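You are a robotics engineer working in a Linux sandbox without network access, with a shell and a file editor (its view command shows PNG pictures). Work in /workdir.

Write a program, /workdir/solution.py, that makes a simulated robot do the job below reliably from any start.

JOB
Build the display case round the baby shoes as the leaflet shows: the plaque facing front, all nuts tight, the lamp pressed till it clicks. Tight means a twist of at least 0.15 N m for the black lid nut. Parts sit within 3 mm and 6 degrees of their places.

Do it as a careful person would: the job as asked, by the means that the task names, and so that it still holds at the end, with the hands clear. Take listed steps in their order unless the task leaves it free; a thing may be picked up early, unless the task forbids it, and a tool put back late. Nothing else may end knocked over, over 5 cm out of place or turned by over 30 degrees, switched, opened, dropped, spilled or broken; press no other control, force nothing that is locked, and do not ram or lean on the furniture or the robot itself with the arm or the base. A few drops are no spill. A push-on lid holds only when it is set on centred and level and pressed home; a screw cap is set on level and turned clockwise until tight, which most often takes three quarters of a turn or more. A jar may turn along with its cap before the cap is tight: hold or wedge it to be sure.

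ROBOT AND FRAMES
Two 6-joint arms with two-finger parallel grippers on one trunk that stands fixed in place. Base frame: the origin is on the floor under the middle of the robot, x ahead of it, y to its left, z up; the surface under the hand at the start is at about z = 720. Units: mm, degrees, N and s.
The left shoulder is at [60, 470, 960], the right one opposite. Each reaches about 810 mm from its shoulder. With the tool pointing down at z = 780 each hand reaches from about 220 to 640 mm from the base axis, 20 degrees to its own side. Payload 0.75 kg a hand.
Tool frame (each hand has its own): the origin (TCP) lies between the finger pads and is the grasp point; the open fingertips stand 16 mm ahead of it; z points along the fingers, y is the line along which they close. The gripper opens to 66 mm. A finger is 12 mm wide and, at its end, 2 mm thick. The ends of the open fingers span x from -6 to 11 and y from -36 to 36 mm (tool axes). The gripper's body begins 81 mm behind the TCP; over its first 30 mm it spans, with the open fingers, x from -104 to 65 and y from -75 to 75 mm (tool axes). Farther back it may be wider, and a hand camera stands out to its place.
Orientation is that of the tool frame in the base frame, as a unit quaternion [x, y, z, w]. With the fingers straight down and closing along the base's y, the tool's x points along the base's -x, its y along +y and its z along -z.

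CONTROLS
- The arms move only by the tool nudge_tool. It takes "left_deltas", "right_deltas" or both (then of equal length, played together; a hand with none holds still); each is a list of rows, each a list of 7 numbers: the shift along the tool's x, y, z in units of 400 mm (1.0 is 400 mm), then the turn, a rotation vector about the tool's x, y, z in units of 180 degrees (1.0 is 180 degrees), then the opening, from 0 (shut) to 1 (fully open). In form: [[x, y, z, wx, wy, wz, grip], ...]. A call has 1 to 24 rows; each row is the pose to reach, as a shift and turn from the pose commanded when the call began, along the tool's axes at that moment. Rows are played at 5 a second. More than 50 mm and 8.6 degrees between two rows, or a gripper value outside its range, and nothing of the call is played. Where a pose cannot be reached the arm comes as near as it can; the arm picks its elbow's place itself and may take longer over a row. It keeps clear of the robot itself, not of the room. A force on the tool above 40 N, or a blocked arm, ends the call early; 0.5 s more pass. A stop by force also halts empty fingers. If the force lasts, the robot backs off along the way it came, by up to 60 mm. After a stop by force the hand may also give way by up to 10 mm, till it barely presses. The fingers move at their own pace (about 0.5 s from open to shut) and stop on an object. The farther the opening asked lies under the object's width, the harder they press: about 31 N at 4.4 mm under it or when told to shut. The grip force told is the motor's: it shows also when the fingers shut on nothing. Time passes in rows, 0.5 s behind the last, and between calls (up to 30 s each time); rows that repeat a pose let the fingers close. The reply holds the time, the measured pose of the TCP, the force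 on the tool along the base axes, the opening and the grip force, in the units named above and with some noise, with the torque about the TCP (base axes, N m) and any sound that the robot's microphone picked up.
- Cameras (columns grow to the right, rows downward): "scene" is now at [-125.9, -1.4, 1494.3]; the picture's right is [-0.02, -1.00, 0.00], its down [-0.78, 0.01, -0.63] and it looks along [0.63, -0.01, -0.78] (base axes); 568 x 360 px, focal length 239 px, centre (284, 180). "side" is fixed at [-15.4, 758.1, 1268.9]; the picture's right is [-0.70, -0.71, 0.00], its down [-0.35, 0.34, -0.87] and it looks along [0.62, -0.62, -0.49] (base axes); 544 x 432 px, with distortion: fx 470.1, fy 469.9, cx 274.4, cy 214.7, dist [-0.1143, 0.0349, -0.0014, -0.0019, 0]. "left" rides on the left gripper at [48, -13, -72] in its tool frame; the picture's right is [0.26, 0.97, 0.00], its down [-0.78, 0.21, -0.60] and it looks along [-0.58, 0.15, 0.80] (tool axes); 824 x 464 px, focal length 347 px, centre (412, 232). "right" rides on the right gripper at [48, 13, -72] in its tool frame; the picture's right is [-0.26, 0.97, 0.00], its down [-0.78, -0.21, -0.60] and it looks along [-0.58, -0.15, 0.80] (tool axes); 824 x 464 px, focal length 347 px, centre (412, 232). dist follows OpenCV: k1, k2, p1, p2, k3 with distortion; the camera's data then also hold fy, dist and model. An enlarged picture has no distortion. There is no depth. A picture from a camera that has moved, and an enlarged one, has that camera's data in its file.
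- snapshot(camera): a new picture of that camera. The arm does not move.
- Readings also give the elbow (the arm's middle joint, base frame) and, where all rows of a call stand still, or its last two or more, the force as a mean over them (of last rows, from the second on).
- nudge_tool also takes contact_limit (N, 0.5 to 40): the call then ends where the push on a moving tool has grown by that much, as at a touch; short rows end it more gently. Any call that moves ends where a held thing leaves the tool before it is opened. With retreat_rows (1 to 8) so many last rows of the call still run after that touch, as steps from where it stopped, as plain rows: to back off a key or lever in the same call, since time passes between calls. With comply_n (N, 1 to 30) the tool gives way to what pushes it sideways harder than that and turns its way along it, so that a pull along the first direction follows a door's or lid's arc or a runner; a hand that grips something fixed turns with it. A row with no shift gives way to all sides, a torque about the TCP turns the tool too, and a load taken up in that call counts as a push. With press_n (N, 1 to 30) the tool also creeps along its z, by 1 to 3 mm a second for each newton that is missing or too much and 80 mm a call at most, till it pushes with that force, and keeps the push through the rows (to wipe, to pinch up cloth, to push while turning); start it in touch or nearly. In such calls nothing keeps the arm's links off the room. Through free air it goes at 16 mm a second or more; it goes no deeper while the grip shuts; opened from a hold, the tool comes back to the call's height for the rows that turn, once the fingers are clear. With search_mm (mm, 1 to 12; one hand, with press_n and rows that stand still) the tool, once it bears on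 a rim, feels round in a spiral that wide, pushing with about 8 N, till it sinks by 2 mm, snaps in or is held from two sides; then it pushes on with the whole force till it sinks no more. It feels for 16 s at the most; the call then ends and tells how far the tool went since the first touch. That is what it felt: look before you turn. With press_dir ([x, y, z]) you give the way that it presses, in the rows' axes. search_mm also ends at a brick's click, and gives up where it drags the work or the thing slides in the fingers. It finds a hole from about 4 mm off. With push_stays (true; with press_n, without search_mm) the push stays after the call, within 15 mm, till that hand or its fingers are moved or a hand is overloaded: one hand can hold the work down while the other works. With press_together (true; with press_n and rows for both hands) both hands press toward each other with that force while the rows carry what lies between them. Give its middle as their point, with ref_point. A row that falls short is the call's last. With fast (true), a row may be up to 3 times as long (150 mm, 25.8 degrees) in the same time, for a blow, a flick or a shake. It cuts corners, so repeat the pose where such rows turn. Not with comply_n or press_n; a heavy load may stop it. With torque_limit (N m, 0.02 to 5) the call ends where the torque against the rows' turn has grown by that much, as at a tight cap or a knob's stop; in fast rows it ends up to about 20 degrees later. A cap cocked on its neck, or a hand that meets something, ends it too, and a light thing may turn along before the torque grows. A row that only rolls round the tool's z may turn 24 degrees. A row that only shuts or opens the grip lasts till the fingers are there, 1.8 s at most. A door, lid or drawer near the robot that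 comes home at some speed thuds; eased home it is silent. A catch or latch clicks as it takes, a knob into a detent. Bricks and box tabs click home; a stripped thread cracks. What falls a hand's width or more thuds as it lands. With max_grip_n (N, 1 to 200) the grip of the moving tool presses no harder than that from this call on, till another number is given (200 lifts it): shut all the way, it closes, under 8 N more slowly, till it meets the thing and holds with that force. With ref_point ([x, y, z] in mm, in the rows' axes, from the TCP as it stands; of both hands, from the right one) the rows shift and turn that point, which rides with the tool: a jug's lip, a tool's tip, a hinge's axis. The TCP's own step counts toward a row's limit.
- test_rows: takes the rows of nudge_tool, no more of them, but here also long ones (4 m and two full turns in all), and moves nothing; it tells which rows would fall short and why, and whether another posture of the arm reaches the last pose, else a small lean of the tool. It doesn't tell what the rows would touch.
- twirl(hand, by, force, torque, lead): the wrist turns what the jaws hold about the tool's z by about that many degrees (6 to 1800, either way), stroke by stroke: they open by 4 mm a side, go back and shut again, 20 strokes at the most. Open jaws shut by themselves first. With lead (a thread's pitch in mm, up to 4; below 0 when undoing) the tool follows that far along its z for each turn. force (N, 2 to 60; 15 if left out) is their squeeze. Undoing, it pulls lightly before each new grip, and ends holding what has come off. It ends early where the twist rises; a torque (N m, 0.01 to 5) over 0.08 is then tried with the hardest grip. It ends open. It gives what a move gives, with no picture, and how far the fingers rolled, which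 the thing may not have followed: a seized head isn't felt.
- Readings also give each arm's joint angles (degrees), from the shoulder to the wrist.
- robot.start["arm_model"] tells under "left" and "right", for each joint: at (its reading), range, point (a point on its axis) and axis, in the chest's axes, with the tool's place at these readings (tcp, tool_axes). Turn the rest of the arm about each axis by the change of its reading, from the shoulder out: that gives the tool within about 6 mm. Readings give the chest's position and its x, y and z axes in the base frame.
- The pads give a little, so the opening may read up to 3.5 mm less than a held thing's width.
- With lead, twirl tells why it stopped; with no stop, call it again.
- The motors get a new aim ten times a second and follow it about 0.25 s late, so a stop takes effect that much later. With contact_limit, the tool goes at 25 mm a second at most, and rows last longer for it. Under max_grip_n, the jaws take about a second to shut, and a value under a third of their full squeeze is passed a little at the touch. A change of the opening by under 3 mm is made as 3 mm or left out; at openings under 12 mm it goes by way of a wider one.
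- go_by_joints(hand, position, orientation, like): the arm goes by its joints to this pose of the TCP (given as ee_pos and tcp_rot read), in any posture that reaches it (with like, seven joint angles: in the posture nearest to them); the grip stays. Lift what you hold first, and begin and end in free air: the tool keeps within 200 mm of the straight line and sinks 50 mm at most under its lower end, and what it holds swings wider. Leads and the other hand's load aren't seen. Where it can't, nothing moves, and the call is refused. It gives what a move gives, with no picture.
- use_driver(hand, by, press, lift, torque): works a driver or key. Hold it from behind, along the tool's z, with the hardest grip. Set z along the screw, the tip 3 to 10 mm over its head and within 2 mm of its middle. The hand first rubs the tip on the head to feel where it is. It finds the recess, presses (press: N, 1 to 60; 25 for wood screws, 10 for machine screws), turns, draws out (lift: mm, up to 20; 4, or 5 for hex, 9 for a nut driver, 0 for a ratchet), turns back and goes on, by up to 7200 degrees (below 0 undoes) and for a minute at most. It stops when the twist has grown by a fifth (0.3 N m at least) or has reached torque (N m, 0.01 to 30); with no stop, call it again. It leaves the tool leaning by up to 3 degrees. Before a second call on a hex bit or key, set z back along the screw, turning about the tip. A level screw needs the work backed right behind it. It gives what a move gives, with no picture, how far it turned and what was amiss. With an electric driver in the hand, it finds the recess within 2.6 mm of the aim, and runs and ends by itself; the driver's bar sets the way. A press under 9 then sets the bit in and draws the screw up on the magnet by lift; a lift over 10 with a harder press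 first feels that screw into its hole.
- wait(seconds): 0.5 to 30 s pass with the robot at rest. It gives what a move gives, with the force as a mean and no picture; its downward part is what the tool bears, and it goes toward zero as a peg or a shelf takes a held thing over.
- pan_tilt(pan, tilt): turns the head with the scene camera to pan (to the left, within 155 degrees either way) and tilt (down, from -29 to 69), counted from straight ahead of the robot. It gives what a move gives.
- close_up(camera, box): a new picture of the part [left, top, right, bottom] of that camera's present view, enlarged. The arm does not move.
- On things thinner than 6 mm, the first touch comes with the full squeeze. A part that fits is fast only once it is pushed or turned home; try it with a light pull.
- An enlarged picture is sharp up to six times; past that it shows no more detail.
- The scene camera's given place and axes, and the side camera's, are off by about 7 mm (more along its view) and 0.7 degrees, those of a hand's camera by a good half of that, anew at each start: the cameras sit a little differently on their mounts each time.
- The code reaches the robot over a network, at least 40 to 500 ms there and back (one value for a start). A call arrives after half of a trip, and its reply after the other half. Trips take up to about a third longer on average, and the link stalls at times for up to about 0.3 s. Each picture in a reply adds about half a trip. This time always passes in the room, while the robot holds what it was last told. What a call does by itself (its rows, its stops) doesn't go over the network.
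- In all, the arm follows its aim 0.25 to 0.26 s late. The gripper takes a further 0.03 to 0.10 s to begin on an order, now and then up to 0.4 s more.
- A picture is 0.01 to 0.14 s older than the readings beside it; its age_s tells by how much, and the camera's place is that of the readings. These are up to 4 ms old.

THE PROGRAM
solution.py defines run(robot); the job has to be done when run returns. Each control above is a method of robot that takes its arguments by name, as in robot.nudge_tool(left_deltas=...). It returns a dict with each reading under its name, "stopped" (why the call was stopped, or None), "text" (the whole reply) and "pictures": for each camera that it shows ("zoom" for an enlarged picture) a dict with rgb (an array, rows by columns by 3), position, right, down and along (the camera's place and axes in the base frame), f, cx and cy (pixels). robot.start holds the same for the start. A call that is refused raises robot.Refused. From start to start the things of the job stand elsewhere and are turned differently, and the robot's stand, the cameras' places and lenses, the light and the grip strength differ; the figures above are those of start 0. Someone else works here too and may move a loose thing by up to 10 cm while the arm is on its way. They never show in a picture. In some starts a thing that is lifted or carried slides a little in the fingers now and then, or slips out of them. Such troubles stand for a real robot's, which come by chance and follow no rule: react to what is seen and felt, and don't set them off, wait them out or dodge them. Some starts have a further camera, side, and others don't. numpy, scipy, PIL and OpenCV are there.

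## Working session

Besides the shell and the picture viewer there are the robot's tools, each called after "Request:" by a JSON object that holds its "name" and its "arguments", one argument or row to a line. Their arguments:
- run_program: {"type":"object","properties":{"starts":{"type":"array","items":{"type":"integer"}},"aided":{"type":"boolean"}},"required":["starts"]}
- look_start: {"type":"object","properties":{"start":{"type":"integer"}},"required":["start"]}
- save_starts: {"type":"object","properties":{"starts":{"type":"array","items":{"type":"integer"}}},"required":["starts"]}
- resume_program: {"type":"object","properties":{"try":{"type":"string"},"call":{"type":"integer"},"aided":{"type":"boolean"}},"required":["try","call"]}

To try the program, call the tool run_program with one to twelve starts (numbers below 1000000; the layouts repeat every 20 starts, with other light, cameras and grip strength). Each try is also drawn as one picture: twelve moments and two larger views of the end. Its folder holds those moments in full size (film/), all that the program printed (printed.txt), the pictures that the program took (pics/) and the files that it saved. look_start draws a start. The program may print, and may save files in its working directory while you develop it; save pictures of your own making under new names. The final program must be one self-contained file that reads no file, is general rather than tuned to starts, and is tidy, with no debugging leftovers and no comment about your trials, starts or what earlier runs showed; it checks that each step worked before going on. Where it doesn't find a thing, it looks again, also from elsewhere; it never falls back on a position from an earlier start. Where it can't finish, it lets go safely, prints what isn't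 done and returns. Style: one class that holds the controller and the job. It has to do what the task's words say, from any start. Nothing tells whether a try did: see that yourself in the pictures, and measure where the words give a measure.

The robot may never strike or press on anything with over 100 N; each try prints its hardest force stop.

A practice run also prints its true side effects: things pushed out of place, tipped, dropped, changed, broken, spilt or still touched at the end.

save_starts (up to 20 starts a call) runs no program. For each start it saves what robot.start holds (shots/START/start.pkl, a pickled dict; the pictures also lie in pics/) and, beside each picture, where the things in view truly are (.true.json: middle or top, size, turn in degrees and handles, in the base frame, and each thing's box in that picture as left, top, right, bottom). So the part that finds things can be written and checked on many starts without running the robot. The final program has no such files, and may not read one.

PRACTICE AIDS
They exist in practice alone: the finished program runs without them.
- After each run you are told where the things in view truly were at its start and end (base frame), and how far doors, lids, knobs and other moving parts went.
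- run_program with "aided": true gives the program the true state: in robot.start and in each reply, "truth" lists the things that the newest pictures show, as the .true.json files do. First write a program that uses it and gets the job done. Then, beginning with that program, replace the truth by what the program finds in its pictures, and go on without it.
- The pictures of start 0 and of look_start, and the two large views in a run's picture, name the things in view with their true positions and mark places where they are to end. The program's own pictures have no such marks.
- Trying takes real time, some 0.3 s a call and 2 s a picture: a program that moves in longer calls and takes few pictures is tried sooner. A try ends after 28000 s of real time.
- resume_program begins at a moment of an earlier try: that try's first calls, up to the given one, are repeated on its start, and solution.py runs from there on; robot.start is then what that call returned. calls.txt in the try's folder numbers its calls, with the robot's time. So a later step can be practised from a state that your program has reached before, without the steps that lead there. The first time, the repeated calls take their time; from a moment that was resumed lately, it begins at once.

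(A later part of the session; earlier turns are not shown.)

View /tmp/a.png

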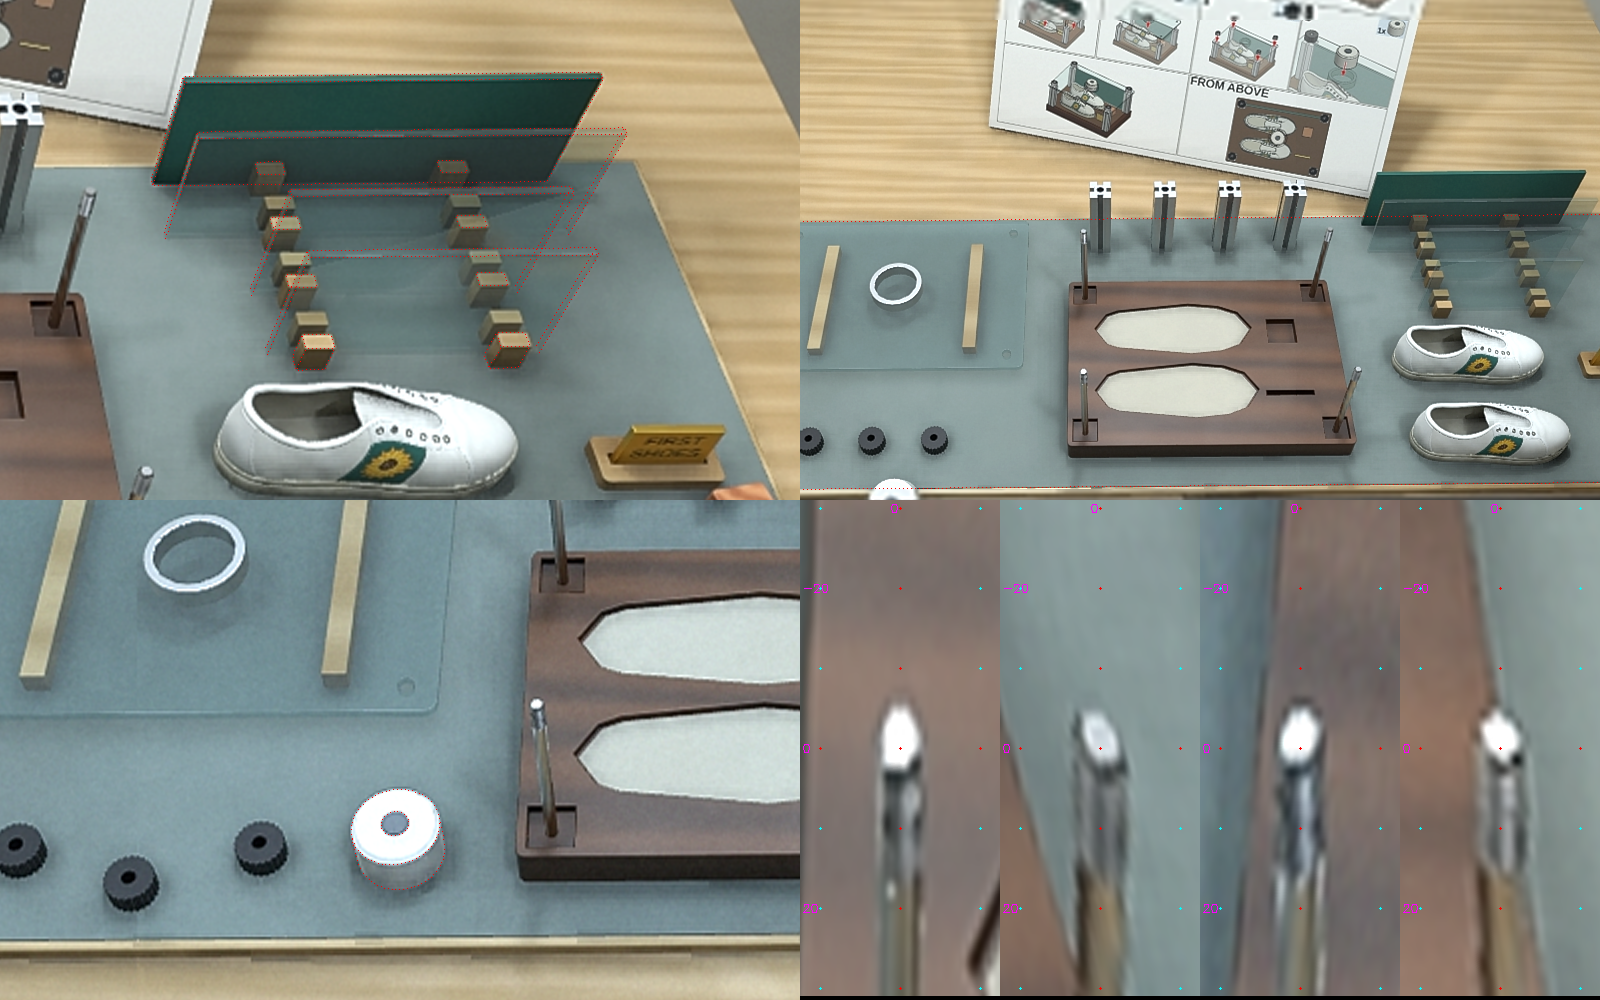

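```bash
cd /workdir && ls && wc -l src/*.py dev/*.py && cat src/a_geom.py src/b_edges.py
```

```text
E.pkl
build.py
dev
dev.py
exp_common.py
kin.py
lib.py
m0.py
mont.py
pics
runs
shots
solution.py
src
start0
t1.py
t10.py
t11.py
t12.py
t13.py
t14.py
t15.py
t16.py
t17.py
t18.py
t19.py
t2.py
t3.py
t4.py
t5.py
t6.py
t7.py
t8.py
t9.py
v1.py
v2.py
v3.py
v4.py
   53 src/a_geom.py
  225 src/b_edges.py
   34 src/c_arm.py
   77 src/d_views.py
   79 src/e_parts.py
   54 dev/ctl.py
  522 total
import numpy as np
import cv2
from types import SimpleNamespace as Record
from scipy.spatial import ConvexHull
from scipy.spatial.transform import Rotation

X, Y, Z = np.eye(3)
DEG = np.pi / 180


# ---------------------------------------------------------------- frames

def frame(position=(0, 0, 0), turn=None):
    """A 4x4 pose from a position and a rotation matrix or rotation vector."""
    pose = np.eye(4)
    pose[:3, 3] = position
    if turn is not None:
        turn = np.asarray(turn, float)
        pose[:3, :3] = turn if turn.ndim == 2 else cv2.Rodrigues(turn)[0]
    return pose


def shift(x=0.0, y=0.0, z=0.0):
    return frame((x, y, z))


def spin(axis, degrees):
    return frame(turn=np.asarray(axis) * degrees * DEG)


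def inverse(pose):
    back = pose[:3, :3].T
    return frame(-back @ pose[:3, 3], back)


def apply(pose, points):
    return np.asarray(points, float) @ pose[:3, :3].T + pose[:3, 3]


def nudged(pose, step):
    """The pose shifted by step[:3] (mm) and turned by step[3:] (degrees) in its own axes."""
    return pose @ frame(step[:3], np.asarray(step[3:]) * DEG)


def step_between(a, b):
    """The step with which nudged() leads from pose a to pose b."""
    change = inverse(a) @ b
    return np.r_[change[:3, 3], Rotation.from_matrix(change[:3, :3]).as_rotvec() / DEG]


def unit(vector):
    vector = np.asarray(vector, float)
    return vector / np.maximum(np.linalg.norm(vector, axis=-1, keepdims=True), 1e-9)


# ---------------------------------------------------------------- edge models

# How a thing's colour differs from its surroundings; ANY where that is not known.
ANY, BRIGHT, DARK = np.zeros(3), np.ones(3) / 3 ** 0.5, -np.ones(3) / 3 ** 0.5
REDDISH, YELLOWISH, GREENISH = np.array([[1.2, -1.2, 0.0], [0.8, 0.4, -1.2], [-1.1, 0.2, -0.1]])
SHARP, SMOOTH, ALWAYS = range(3)


def edges(starts, ends, face_a, face_b, tone=ANY, kind=SHARP, crease=BRIGHT, weight=1.0):
    """Rows of: start, end, the two faces' normals, outline tone, tone of face a against b, kind, weight."""
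    columns = [np.broadcast_to(np.asarray(c, float), (len(starts), 3))
               for c in (starts, ends, face_a, face_b, tone, crease)]
    return np.hstack(columns + [np.tile([kind, weight], (len(starts), 1))])


def rectangle(length, width, x=0.0, y=0.0):
    return np.array([[1, 1], [-1, 1], [-1, -1], [1, -1]]) * [length / 2, width / 2] + [x, y]


def circle(radius, x=0.0, y=0.0, sides=24):
    angles = np.arange(sides) * 2 * np.pi / sides
    return np.c_[np.cos(angles), np.sin(angles)] * radius + [x, y]


def loop(outline, z):
    """The corners of an anticlockwise outline, the corners after them, and the sides' outward normals."""
    corners = np.c_[outline, np.full(len(outline), float(z))]
    following = np.roll(corners, -1, 0)
    return corners, following, unit(np.cross(following - corners, Z))


def prism(outline, low, high, tone=ANY, clear=False, weight=1.0):
    top, top_next, normals = loop(outline, high)
    foot, foot_next, _ = loop(outline, low)
    kind = ALWAYS if clear else SHARP
    upright = SMOOTH if len(outline) > 16 else kind
    return np.vstack([edges(top, top_next, Z, normals, tone, kind, ANY if clear else BRIGHT, weight),
                      edges(foot, foot_next, -Z, normals, tone, kind, ANY, weight),
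                      edges(foot, top, normals, np.roll(normals, 1, 0), tone, upright, ANY, weight)])


def rim(outline, z, tone=ANY, weight=1.0):
    """The upper edge of a hole or recess."""
    corners, following, normals = loop(outline, z)
    return edges(corners, following, Z, -normals, tone, weight=weight)


def border(points, facing, tone, weight=1.0):
    """A line on a surface that faces that way; what lies to the line's left has the tone."""
    points = np.asarray(points, float)
    outward = unit(np.cross(np.diff(points, axis=0), facing))
    return edges(points[:-1], points[1:], facing, unit(facing + 0.01 * outward), tone, SHARP, tone, weight)


def patch(outline, z, tone, weight=1.0):
    """The border of a level patch of colour."""
    corners = loop(outline, z)[0]
    return border(np.vstack([corners, corners[:1]]), Z, tone, weight)


def rounded(points, tone):
    """The outline of a smooth body that is stretched over the points."""
    hull = ConvexHull(points)
    pairs = [(face, other, [k for k in corners if k in hull.simplices[other]])
             for face, corners in enumerate(hull.simplices) for other in hull.neighbors[face] if face < other]
    faces, others, ends = (np.array(column) for column in zip(*pairs))
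    return edges(points[ends[:, 0]], points[ends[:, 1]], hull.equations[faces, :3], hull.equations[others, :3], tone, SMOOTH)


def block(size, x=0.0, y=0.0, low=0.0):
    """A box that stands on the height low: its frame and half sizes."""
    return shift(x, y, low + size[2] / 2), np.array(size, float) / 2


def hidden(eye, points, boxes):
    """Which points the boxes hide from the eye."""
    covered = np.zeros(len(points), bool)
    rays = points - eye
    rays = rays - 0.8 * unit(rays)
    for pose, half in boxes:
        origin = (eye - pose[:3, 3]) @ pose[:3, :3]
        local = rays @ pose[:3, :3]
        local[np.abs(local) < 1e-9] = 1e-9
        first, second = (-half - origin) / local, (half - origin) / local
        enter, leave = np.minimum(first, second).max(1), np.maximum(first, second).min(1)
        covered |= (enter < leave) & (enter < 1) & (leave > 0)
    return covered


def project(view, points):
    """Pixels of points given in the camera's frame."""
    return points[..., :2] / np.maximum(points[..., 2:], 1.0) * view.f + view.centre


def visible_samples(view, model, pose, boxes, spacing, whole=False):
    """Points along the model's visible edges; pose and boxes are given in the camera's frame.

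    With whole, those outside the picture are kept too.
    """
    eye = inverse(pose)[:3, 3]
    middle = (model[:, :3] + model[:, 3:6]) / 2
    front_a = np.sum(unit(eye - middle) * model[:, 6:9], 1) > 0
    front_b = np.sum(unit(eye - middle) * model[:, 9:12], 1) > 0
    kind = model[:, 18]
    shown = (kind == ALWAYS) | (front_a != front_b) | (front_a & (kind == SHARP))
    model, crease = model[shown], (front_a & front_b)[shown]
    ends = apply(pose, model[:, :6].reshape(-1, 2, 3))
    length = np.linalg.norm(np.diff(project(view, ends), axis=1)[:, 0], axis=1)
    length = np.where(ends[..., 2].min(1) < 10, 800, np.minimum(length, 3000))
    counts = np.maximum(np.round(length / spacing), length > spacing / 4).astype(int)
    index = np.repeat(np.arange(len(model)), counts)
    along = (np.arange(len(index)) - np.repeat(np.cumsum(counts) - counts, counts) + 0.5) / counts[index]
    rows, crease = model[index], crease[index, None]
    direction = unit(rows[:, 3:6] - rows[:, :3])
    points = rows[:, :3] + (rows[:, 3:6] - rows[:, :3]) * along[:, None]
    seen = apply(pose, points)
    pixels = project(view, seen)
    tangents = unit(project(view, apply(pose, points + 0.1 * direction)) - pixels)
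    normals = tangents[:, ::-1] * [-1, 1]
    within_a = np.cross(direction, rows[:, 6:9])
    within_a *= -np.sign(np.sum(within_a * rows[:, 9:12], 1, keepdims=True))
    inward = np.where(crease & within_a.any(1, keepdims=True), within_a, -unit(rows[:, 6:9] + rows[:, 9:12]))
    normals *= np.sign(np.sum((project(view, apply(pose, points + 0.1 * inward)) - pixels) * normals, 1, keepdims=True))
    height, width = view.image.shape[:2]
    keep = (seen[:, 2] > 10) & (whole | np.all((pixels > 3) & (pixels < [width - 4, height - 4]), 1))
    keep[keep] = ~hidden(np.zeros(3), seen[keep], boxes)
    if view.mask is not None:
        keep[keep] = ~view.mask[pixels[keep, 1].astype(int), pixels[keep, 0].astype(int)]
    share = np.minimum(length[index] / counts[index] / spacing, 1.0)
    return Record(points=points[keep], pixels=pixels[keep], normals=normals[keep], row=np.flatnonzero(shown)[index][keep],
                  tones=np.where(crease, rows[:, 15:18], rows[:, 12:15])[keep], weights=(rows[:, 19] * share)[keep],
                  span=np.minimum(length[index] / counts[index], spacing)[keep])


def edge_candidates(view, samples, reach, faint, keep=4):
    """For each sample the offsets along its normal of the nearby picture edges, and their worth (0 to 1)."""
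    stride = 1.0 if reach > 12 else 0.5
    offsets = np.arange(-reach - 2, reach + 2.01, stride)
    tangents = samples.normals[:, ::-1] * [-1, 1] * samples.span[:, None]
    profile = 0.0
    for along in (-0.4, -0.2, 0.0, 0.2, 0.4):
        grid = (samples.pixels + along * tangents)[:, None] + samples.normals[:, None] * offsets[None, :, None]
        profile = profile + cv2.remap(view.image, grid.astype(np.float32), None, cv2.INTER_LINEAR,
                                      borderMode=cv2.BORDER_REPLICATE).astype(np.float32) / 5
    profile = cv2.GaussianBlur(profile, (0, 1), max(0.7, reach / 25) / stride)
    slope = np.gradient(profile, stride, axis=1)
    signed = np.einsum('ijk,ik->ij', slope, samples.tones)
    strength = np.where(samples.tones.any(1)[:, None], signed, np.linalg.norm(slope, axis=2))
    before, here, after = strength[:, :-2], strength[:, 1:-1], strength[:, 2:]
    peaks = np.where((here > before) & (here >= after), np.maximum(here, 0), 0)
    best = np.argsort(-peaks, 1)[:, :keep]
    before, here, after, peaks = (np.take_along_axis(a, best, 1) for a in (before, here, after, peaks))
    refined = np.clip(0.5 * (before - after) / np.minimum(before - 2 * here + after, -1e-6), -0.5, 0.5)
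    worth = peaks ** 2 / (peaks ** 2 + faint ** 2)
    return offsets[1:-1][best] + refined * stride, worth * np.sqrt(peaks / np.maximum(peaks[:, :1], 1e-6))


def fit_edges(terms, place, count, start=None, spacing=9.0, tries=1500, noise=0.6):
    """Finds the parameters that lay edge models onto pictures.

    terms: records of view, model, boxes (in the camera's frame) and faint (the least contrast).
    place(x): each term's pose in its camera's frame; x has the prior N(0, 1).
    """
    x = np.zeros(count) if start is None else np.array(start, float)
    spread = np.eye(count) * (1.0 if start is None else 0.01)
    random = np.random.default_rng(0)
    result = None
    for stage in range(6):
        poses = place(x)
        moved = [place(x + 1e-3 * axis) for axis in np.eye(count)]
        found = []
        for k, term in enumerate(terms):
            samples = visible_samples(term.view, term.model, poses[k], term.boxes, spacing)
            if len(samples.points) == 0:
                continue
            slopes = np.stack([np.sum((project(term.view, apply(other[k], samples.points)) - samples.pixels)
                                      * samples.normals, 1) * 1e3 for other in moved], 1)
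            sigma = np.sqrt(np.percentile(np.sum(slopes @ spread * slopes, 1), 75))
            reach = float(np.clip(np.ceil(2.5 * sigma), 4, 90))
            found.append((slopes, *edge_candidates(term.view, samples, reach, term.faint, 4 if reach < 20 else 8),
                          samples.weights, np.full(len(slopes), k), np.full(len(slopes), reach), samples))
        if not found:
            return Record(x=x, spread=np.eye(count), match=np.zeros(len(terms)), support=np.zeros(len(terms)), found=[])
        slopes, weights, owner, reach = (np.concatenate([f[i] for f in found]) for i in (0, 3, 4, 5))
        offsets, worth = (np.vstack([np.pad(f[i], ((0, 0), (0, 8 - f[i].shape[1]))) for f in found]) for i in (1, 2))

        def agreement(steps, width, some=slice(None)):
            gaps = (steps @ slopes[some].T)[..., None] - offsets[some]
            return worth[some] * np.exp(-0.5 * (gaps / width) ** 2)

        def merit(steps, width, some=slice(None)):
            near = agreement(steps.astype(np.float32), np.float32(width), some).max(-1)
            return near @ weights[some] * (weights.sum() / weights[some].sum()) - 0.5 * np.sum((x + steps) ** 2, -1)

        def settle(step, width, last):
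            while True:
                for _ in range(3):
                    near = agreement(step, width)
                    near = near / (near.sum(1, keepdims=True) + 0.15) * weights[:, None] / max(width, noise) ** 2
                    information = slopes.T * near.sum(1) @ slopes + np.eye(count)
                    step = np.linalg.solve(information, slopes.T @ np.sum(near * offsets, 1) - x)
                if width <= last:
                    return step, information
                width = max(last, width * 0.6)

        widest = reach.max()
        last = max(0.7, widest / 20)
        seeds = np.zeros((1, count))
        if widest > 5:
            draws = random.multivariate_normal(np.zeros(count), spread, tries)
            some = random.permutation(len(slopes))[:120]
            seeds = np.vstack([seeds, draws[np.argsort(-merit(draws, widest / 7, some))[:8]]])
        settled = [settle(seed, max(widest / 6, 1.2), last) for seed in seeds]
        step, information = max(settled, key=lambda s: merit(s[0], last * 1.3))
        near = agreement(step, 1.0).max(1) * weights
        support = np.bincount(owner, near, len(terms))
        x = x + step
        result = Record(x=x, spread=np.linalg.inv(information), support=support, found=found, step=step,
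                        match=support / np.maximum(np.bincount(owner, weights, len(terms)), 1e-6))
        if widest <= 5 and np.percentile(np.abs(slopes @ step), 90) < 1.0:
            break
        spread = spread / 12 + result.spread if widest > 14 else result.spread
    return result
```

```bash
cd /workdir && cat src/c_arm.py src/d_views.py src/e_parts.py && cat build.py
```

```text
# ---------------------------------------------------------------- arm kinematics

UPPER_ARM, FOREARM, WRIST_TO_TCP = np.array([60.0, 0.0, 300.0]), 300.0, 199.7
LINKS = [shift(), shift(), frame(UPPER_ARM), shift(z=200), shift(z=FOREARM - 200), shift(z=70)]
JOINT_AXES = [Z, Y, Y, Z, Y, Z]
# How far each joint's seat, and last the camera's, may lie from its drawing (mm and degrees).
SEAT_ERRORS = np.array([[12, 12, 6, 0.4, 0.4, 2.5], [1, 1, 1, 0.2, 1.2, 0.2], [0.6, 0.6, 1, 0.2, 1.2, 0.2],
                        [0.7, 0.7, 0.7, 0.2, 0.3, 3.0], [0.7, 0.7, 0.7, 0.2, 2.5, 0.2], [0.7, 0.7, 0.5, 0.2, 0.2, 3.5],
                        [3, 3, 3, 0.35, 0.35, 0.35]])


def forward(shoulder, joints, errors=None):
    """The tool's pose at these joint angles (degrees); errors are in units of SEAT_ERRORS."""
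    pose = frame(shoulder)
    for k in range(6):
        pose = pose @ LINKS[k]
        if errors is not None:
            pose = nudged(pose, errors[6 * k:6 * k + 6] * SEAT_ERRORS[k])
        pose = pose @ spin(JOINT_AXES[k], joints[k])
    return pose @ shift(z=WRIST_TO_TCP - 70)


def backward(shoulder, pose):
    """The joint angles, elbow up, for a tool pose; beyond reach the arm is stretched towards it."""
    wrist = pose[:3, 3] - pose[:3, 2] * WRIST_TO_TCP - shoulder
    upper, crank = np.linalg.norm(UPPER_ARM), np.arctan2(UPPER_ARM[0], UPPER_ARM[2])
    bend = np.arccos(np.clip((wrist @ wrist - upper ** 2 - FOREARM ** 2) / (2 * upper * FOREARM), -1, 1))
    heading = np.arctan2(wrist[1], wrist[0])
    lean = np.arctan2(np.hypot(*wrist[:2]), wrist[2]) - np.arctan2(FOREARM * np.sin(bend), upper + FOREARM * np.cos(bend))
    rest = (spin(Z, heading / DEG) @ spin(Y, (lean + bend) / DEG))[:3, :3].T @ pose[:3, :3]
    return np.array([heading, lean - crank, bend + crank, np.arctan2(rest[1, 2], rest[0, 2]),
                     np.arccos(np.clip(rest[2, 2], -1, 1)), np.arctan2(rest[2, 1], -rest[2, 0])]) / DEG


# ---------------------------------------------------------------- pictures

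def as_view(picture):
    left, _, right = np.linalg.svd(np.array([picture['right'], picture['down'], picture['along']], float).T)
    return Record(image=picture['rgb'], f=picture['f'], centre=np.array([picture['cx'], picture['cy']]) - 0.5,
                  pose=frame(picture['position'], left @ right), mask=None)


def pixels_of(view, points):
    return project(view, apply(inverse(view.pose), points))


def mosaic(whole, tiles):
    """One finer picture, made from a camera's whole view and enlarged parts of it."""
    def lens(view):
        return np.array([[view.f, 0, view.centre[0]], [0, view.f, view.centre[1]], [0, 0, 1]]) @ view.pose[:3, :3].T

    zoom = tiles[0].f / whole.f
    fine = Record(f=tiles[0].f, centre=(whole.centre + 0.5) * zoom - 0.5, pose=whole.pose, mask=None)
    size = tuple(int(side * zoom) for side in whole.image.shape[1::-1])
    coarse = cv2.warpPerspective(whole.image, lens(fine) @ np.linalg.inv(lens(whole)), size, flags=cv2.INTER_CUBIC)
    fine.image = coarse.copy()
    for tile in tiles:
        warp = lens(fine) @ np.linalg.inv(lens(tile))
        part = cv2.warpPerspective(tile.image, warp, size, flags=cv2.INTER_CUBIC, borderMode=cv2.BORDER_REPLICATE)
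        inside = cv2.warpPerspective(np.ones(tile.image.shape[:2], np.uint8), warp, size, flags=cv2.INTER_NEAREST) > 0
        fine.image[inside] = np.clip(part[inside] * (coarse[inside].mean(0) / part[inside].mean(0)), 0, 255)
    return fine


def edge_map(view, scale):
    """The view shrunk by this scale, with the direction of each pixel's colour slope in place of its colour."""
    small = cv2.resize(view.image, None, fx=scale, fy=scale, interpolation=cv2.INTER_AREA)
    small = cv2.GaussianBlur(np.log(small.astype(np.float32) + 20), (0, 0), 0.8)
    slopes = np.dstack([cv2.Sobel(small, cv2.CV_32F, *order, scale=1 / 8) for order in ((1, 0), (0, 1))])
    slopes /= np.sqrt(np.sum(slopes ** 2, 2, keepdims=True) + 0.04 ** 2)
    mask = None if view.mask is None else cv2.resize(view.mask.astype(np.uint8), small.shape[1::-1], interpolation=cv2.INTER_NEAREST) > 0
    if mask is not None:
        slopes[mask] = 0
    return Record(image=slopes, f=view.f * scale, centre=(view.centre + 0.5) * scale - 0.5, pose=view.pose, mask=None)


def likely_poses(view, model, grain, area, height, yaws, count):
    """Upright poses within area (least and greatest x and y) at which the model's edges meet the picture's, best first."""
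    low, high = np.array(area, float)
    distance = np.linalg.norm(np.r_[(low + high) / 2, height] - view.pose[:3, 3])
    slopes = edge_map(view, min(1.0, distance / view.f / grain * 1.5))
    to_camera, limit = inverse(view.pose), np.array(slopes.image.shape[1::-1]) - 1
    cells = np.ceil((high - low) / (distance / 3)).astype(int)
    size = (high - low) / cells
    offsets = np.array(np.meshgrid(*[np.arange(-side / 2, side / 2, grain) for side in size], [0.0])).reshape(3, -1).T
    moves = (offsets @ to_camera[:3, :3].T).astype(np.float32)
    extent = np.ptp(model[:, :3], axis=0).max() * slopes.f / distance
    random, found = np.random.default_rng(0), []
    for cell in np.ndindex(*cells):
        for yaw in yaws:
            pose = shift(*(low + size * (np.array(cell) + 0.5)), height) @ spin(Z, yaw)
            samples = visible_samples(slopes, model, to_camera @ pose, [], max(extent / 20, 1.5), whole=True)
            tones = np.where(samples.tones.any(1, keepdims=True), unit(samples.tones), BRIGHT)
            wanted = (samples.normals[:, :, None] * tones[:, None]).reshape(-1, 6).astype(np.float32)
            points = apply(to_camera @ pose, samples.points).astype(np.float32)
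            chosen, order = np.arange(len(moves)), random.permutation(len(points))
            for some, keep in ((order[:14], len(moves) // 25 + 1), (order, count)):
                pixels = np.clip(np.rint(project(slopes, points[some] + moves[chosen, None])), 0, limit).astype(int)
                answer = np.einsum('ijk,jk->ij', slopes.image[pixels[..., 1], pixels[..., 0]], wanted[some])
                answer = np.where(samples.tones[some].any(1), answer, np.abs(answer) - 0.1)
                score = answer @ samples.weights[some] / max(samples.weights[some].sum(), 1e-6)
                best = np.argsort(-score)[:keep]
                chosen, score = chosen[best], score[best]
            found += [(value, frame(offsets[k]) @ pose) for value, k in zip(score, chosen)]
    poses = []
    for _, pose in sorted(found, key=lambda entry: -entry[0]):
        if len(poses) < count and all(np.linalg.norm(pose[:3, 3] - other[:3, 3]) > 4 * grain for other in poses):
            poses.append(pose)
    return poses


# ---------------------------------------------------------------- the kit

TABLE, MAT, BASE_HEIGHT = 720.0, 10.0, 20.0
RODS = [(70, -105), (70, 105), (-70, -105), (-70, 105)]
ROD_TOP, POST_TOP, LID_THICKNESS = 97.0, 76.0, 5.0
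MIRROR = np.array([1, -1, 1])


def kind(name, model, boxes, period, grain, stand=None, stand_boxes=(), faint=4.0, **more):
    """A kind of thing. Its frame lies in the middle of its foot; it looks the same after a turn by period."""
    resting = model if stand is None else np.vstack([model, stand])
    return Record(name=name, model=model, boxes=boxes, period=period, grain=grain, resting=resting,
                  stand_boxes=list(stand_boxes), faint=faint, **more)


def base_kind():
    side = np.array([[0, -45.0], [17.1, -33.6], [24.1, -16.2], [27.05, 10.9], [20.1, 75.6], [15.6, 86.2], [0, 96.7]])
    sole = np.vstack([side, side[-2:0:-1] * [-1, 1]])
    model = [prism(rectangle(170, 240), -BASE_HEIGHT, 0, REDDISH)[:8], rim(sole + [32, 0], 0, DARK), rim(sole - [32, 0], 0, DARK),
             rim(rectangle(25.6, 25.6, 28, -71), 0), rim(rectangle(5.2, 41.2, -36, -71), 0, BRIGHT)]
    for x, y in RODS:
        model += [rim(rectangle(21.2, 21.2, x, y), 0), prism(circle(2.7, x, y), 5, 77)[48:], prism(circle(3, x, y), 80, 91)[48:]]
    boxes = [block((170, 240, BASE_HEIGHT), low=-BASE_HEIGHT)] + [block((4, 4, ROD_TOP), x, y) for x, y in RODS]
    return kind('base', np.vstack(model), boxes, 360, 6.0)


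def shoe_kind():
    skin = np.array([[-64, 0, 10], [-62, 11, 12], [-51, 18.5, 13], [-23, 19.3, 9], [25.7, 23.8, 11], [41, 22.1, 12],
                     [53.5, 17.2, 13], [62.3, 8.8, 16], [65.1, 0, 16.5], [-63.1, 0, 45.5], [-59.7, 8.2, 45.2], [-50, 15, 39.4],
                     [-24.7, 15.8, 37.4], [-8.5, 14.3, 40.7], [39, 18.5, 23.6], [54.3, 10.8, 23.6]])
    collar = np.array([[-14.8, 0, 44.6], [-11.9, 10.1, 43.3], [-23.1, 12.8, 37.8], [-36.1, 13.2, 35.4], [-49.1, 11.2, 40.5],
                       [-56.9, 6, 44.4], [-59.5, 0, 45]])
    badge = np.array([[-15.5, 19.1, 12.9], [9, 21.6, 13.6], [14.3, 20.7, 25.6], [16.8, 15.1, 33.1], [-7, 14.7, 41.2],
                      [-14.1, 19.7, 20.5], [-15.5, 19.1, 12.9]])
    outward = unit([0, 1, 0.3])
    model = [rounded(np.vstack([skin, skin[skin[:, 1] > 0] * MIRROR]), BRIGHT),
             border(np.vstack([collar, (collar * MIRROR)[-2::-1]]), Z, DARK),
             border(badge[::-1], outward, DARK), border(badge * MIRROR, outward * MIRROR, DARK)]
    return kind('shoe', np.vstack(model), [block((126, 44, 22)), block((80, 32, 22), -24, low=22)], 360, 4.0)


def post_kind():
    quarter = np.array([(10, 2.75), (10, 10), (2.75, 10), (2.75, 5.8), (-2.75, 5.8)])
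    outline = np.vstack([quarter @ np.linalg.matrix_power([[0, 1], [-1, 0]], k) for k in range(4)])
    model = [prism(outline, 0, 81)[:20], rim(circle(3.6, sides=12), 81, BRIGHT), prism(rectangle(20, 20), 0, 81)[4:]]
    for out in (X, Y, -X, -Y):
        for across in (2.75, -2.75):
            ends = 10 * out + across * np.cross(Z, out) + np.outer([0, 81], Z)
            model.append(border(ends[::int(np.sign(across))], out, DARK))
    return kind('post', np.vstack(model), [block((20, 20, 81))], 90, 2.0)


def pane_kind(name, length, tone):
    clear = not tone.any()
    blocks = [(x, y) for x in (-7, 7) for y in (-40, 40)]
    rack = np.vstack([prism(rectangle(8, 12, x, y), 0, 16, YELLOWISH, weight=2.0)[[0, 1, 2, 3, 8, 9, 10, 11]] for x, y in blocks[:2]])
    return kind(name, prism(rectangle(4, length), 0, 75, tone, clear), [block((4, length, 75))], 180, 3.0 if clear else 5.0,
                rack if clear else None, [block((8, 12, 16), x, y) for x, y in blocks], 2.0 if clear else 4.0, clear=clear, length=length)


def lid_kind():
    ring = [prism(circle(23.9, sides=32), LID_THICKNESS, 17, BRIGHT, weight=2.0)[:32], rim(circle(19.4, sides=32), 17, BRIGHT, 2.0)]
    plate = [prism(rectangle(170, 240), 0, LID_THICKNESS, ANY, True)[:8]]
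    holes = [patch(circle(4.2, x, y, 12), z, ANY) for x, y in RODS for z in (0, LID_THICKNESS)]
    return kind('lid', np.vstack(ring + plate + holes), [block((170, 240, LID_THICKNESS)), block((40, 40, 17))], 180, 2.0,
                faint=2.0, clear=True, ring=np.vstack(ring))


BASE, SHOE, POST, LID = base_kind(), shoe_kind(), post_kind(), lid_kind()
SHORT_PANE, LONG_PANE = pane_kind('short pane', 127, ANY), pane_kind('long pane', 197, ANY)
PANEL = pane_kind('green panel', 197, GREENISH)
PLAQUE = kind('plaque', prism(rectangle(4, 40), 0, 32, YELLOWISH), [block((4, 40, 32))], 180, 2.0,
              prism(rectangle(24, 54), 0, 8, YELLOWISH)[:8], [block((24, 54, 8))])
CUBE = kind('cube', prism(rectangle(24, 24), 0, 24, REDDISH), [block((24, 24, 24))], 90, 2.5)
NUT = kind('nut', np.vstack([prism(circle(10.6), 0, 11, DARK), rim(circle(3.2, sides=12), 11, BRIGHT)]), [block((19, 19, 11))], 0, 2.5)
LAMP = kind('lamp', np.vstack([prism(circle(18.8), 0, 22.5, BRIGHT), patch(circle(6, sides=12), 25, DARK, 2.0)]),
            [block((34, 34, 25))], 0, 3.0)
import glob,sys
tail=sys.argv[1:] 
src=''.join(open(f).read() for f in sorted(glob.glob('src/[a-z]_*.py')))
for t in tail: src+='\n\n'+open(t).read()
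open('solution.py','w').write(src); compile(src,'solution.py','exec'); print(len(src.splitlines()),'lines')
```

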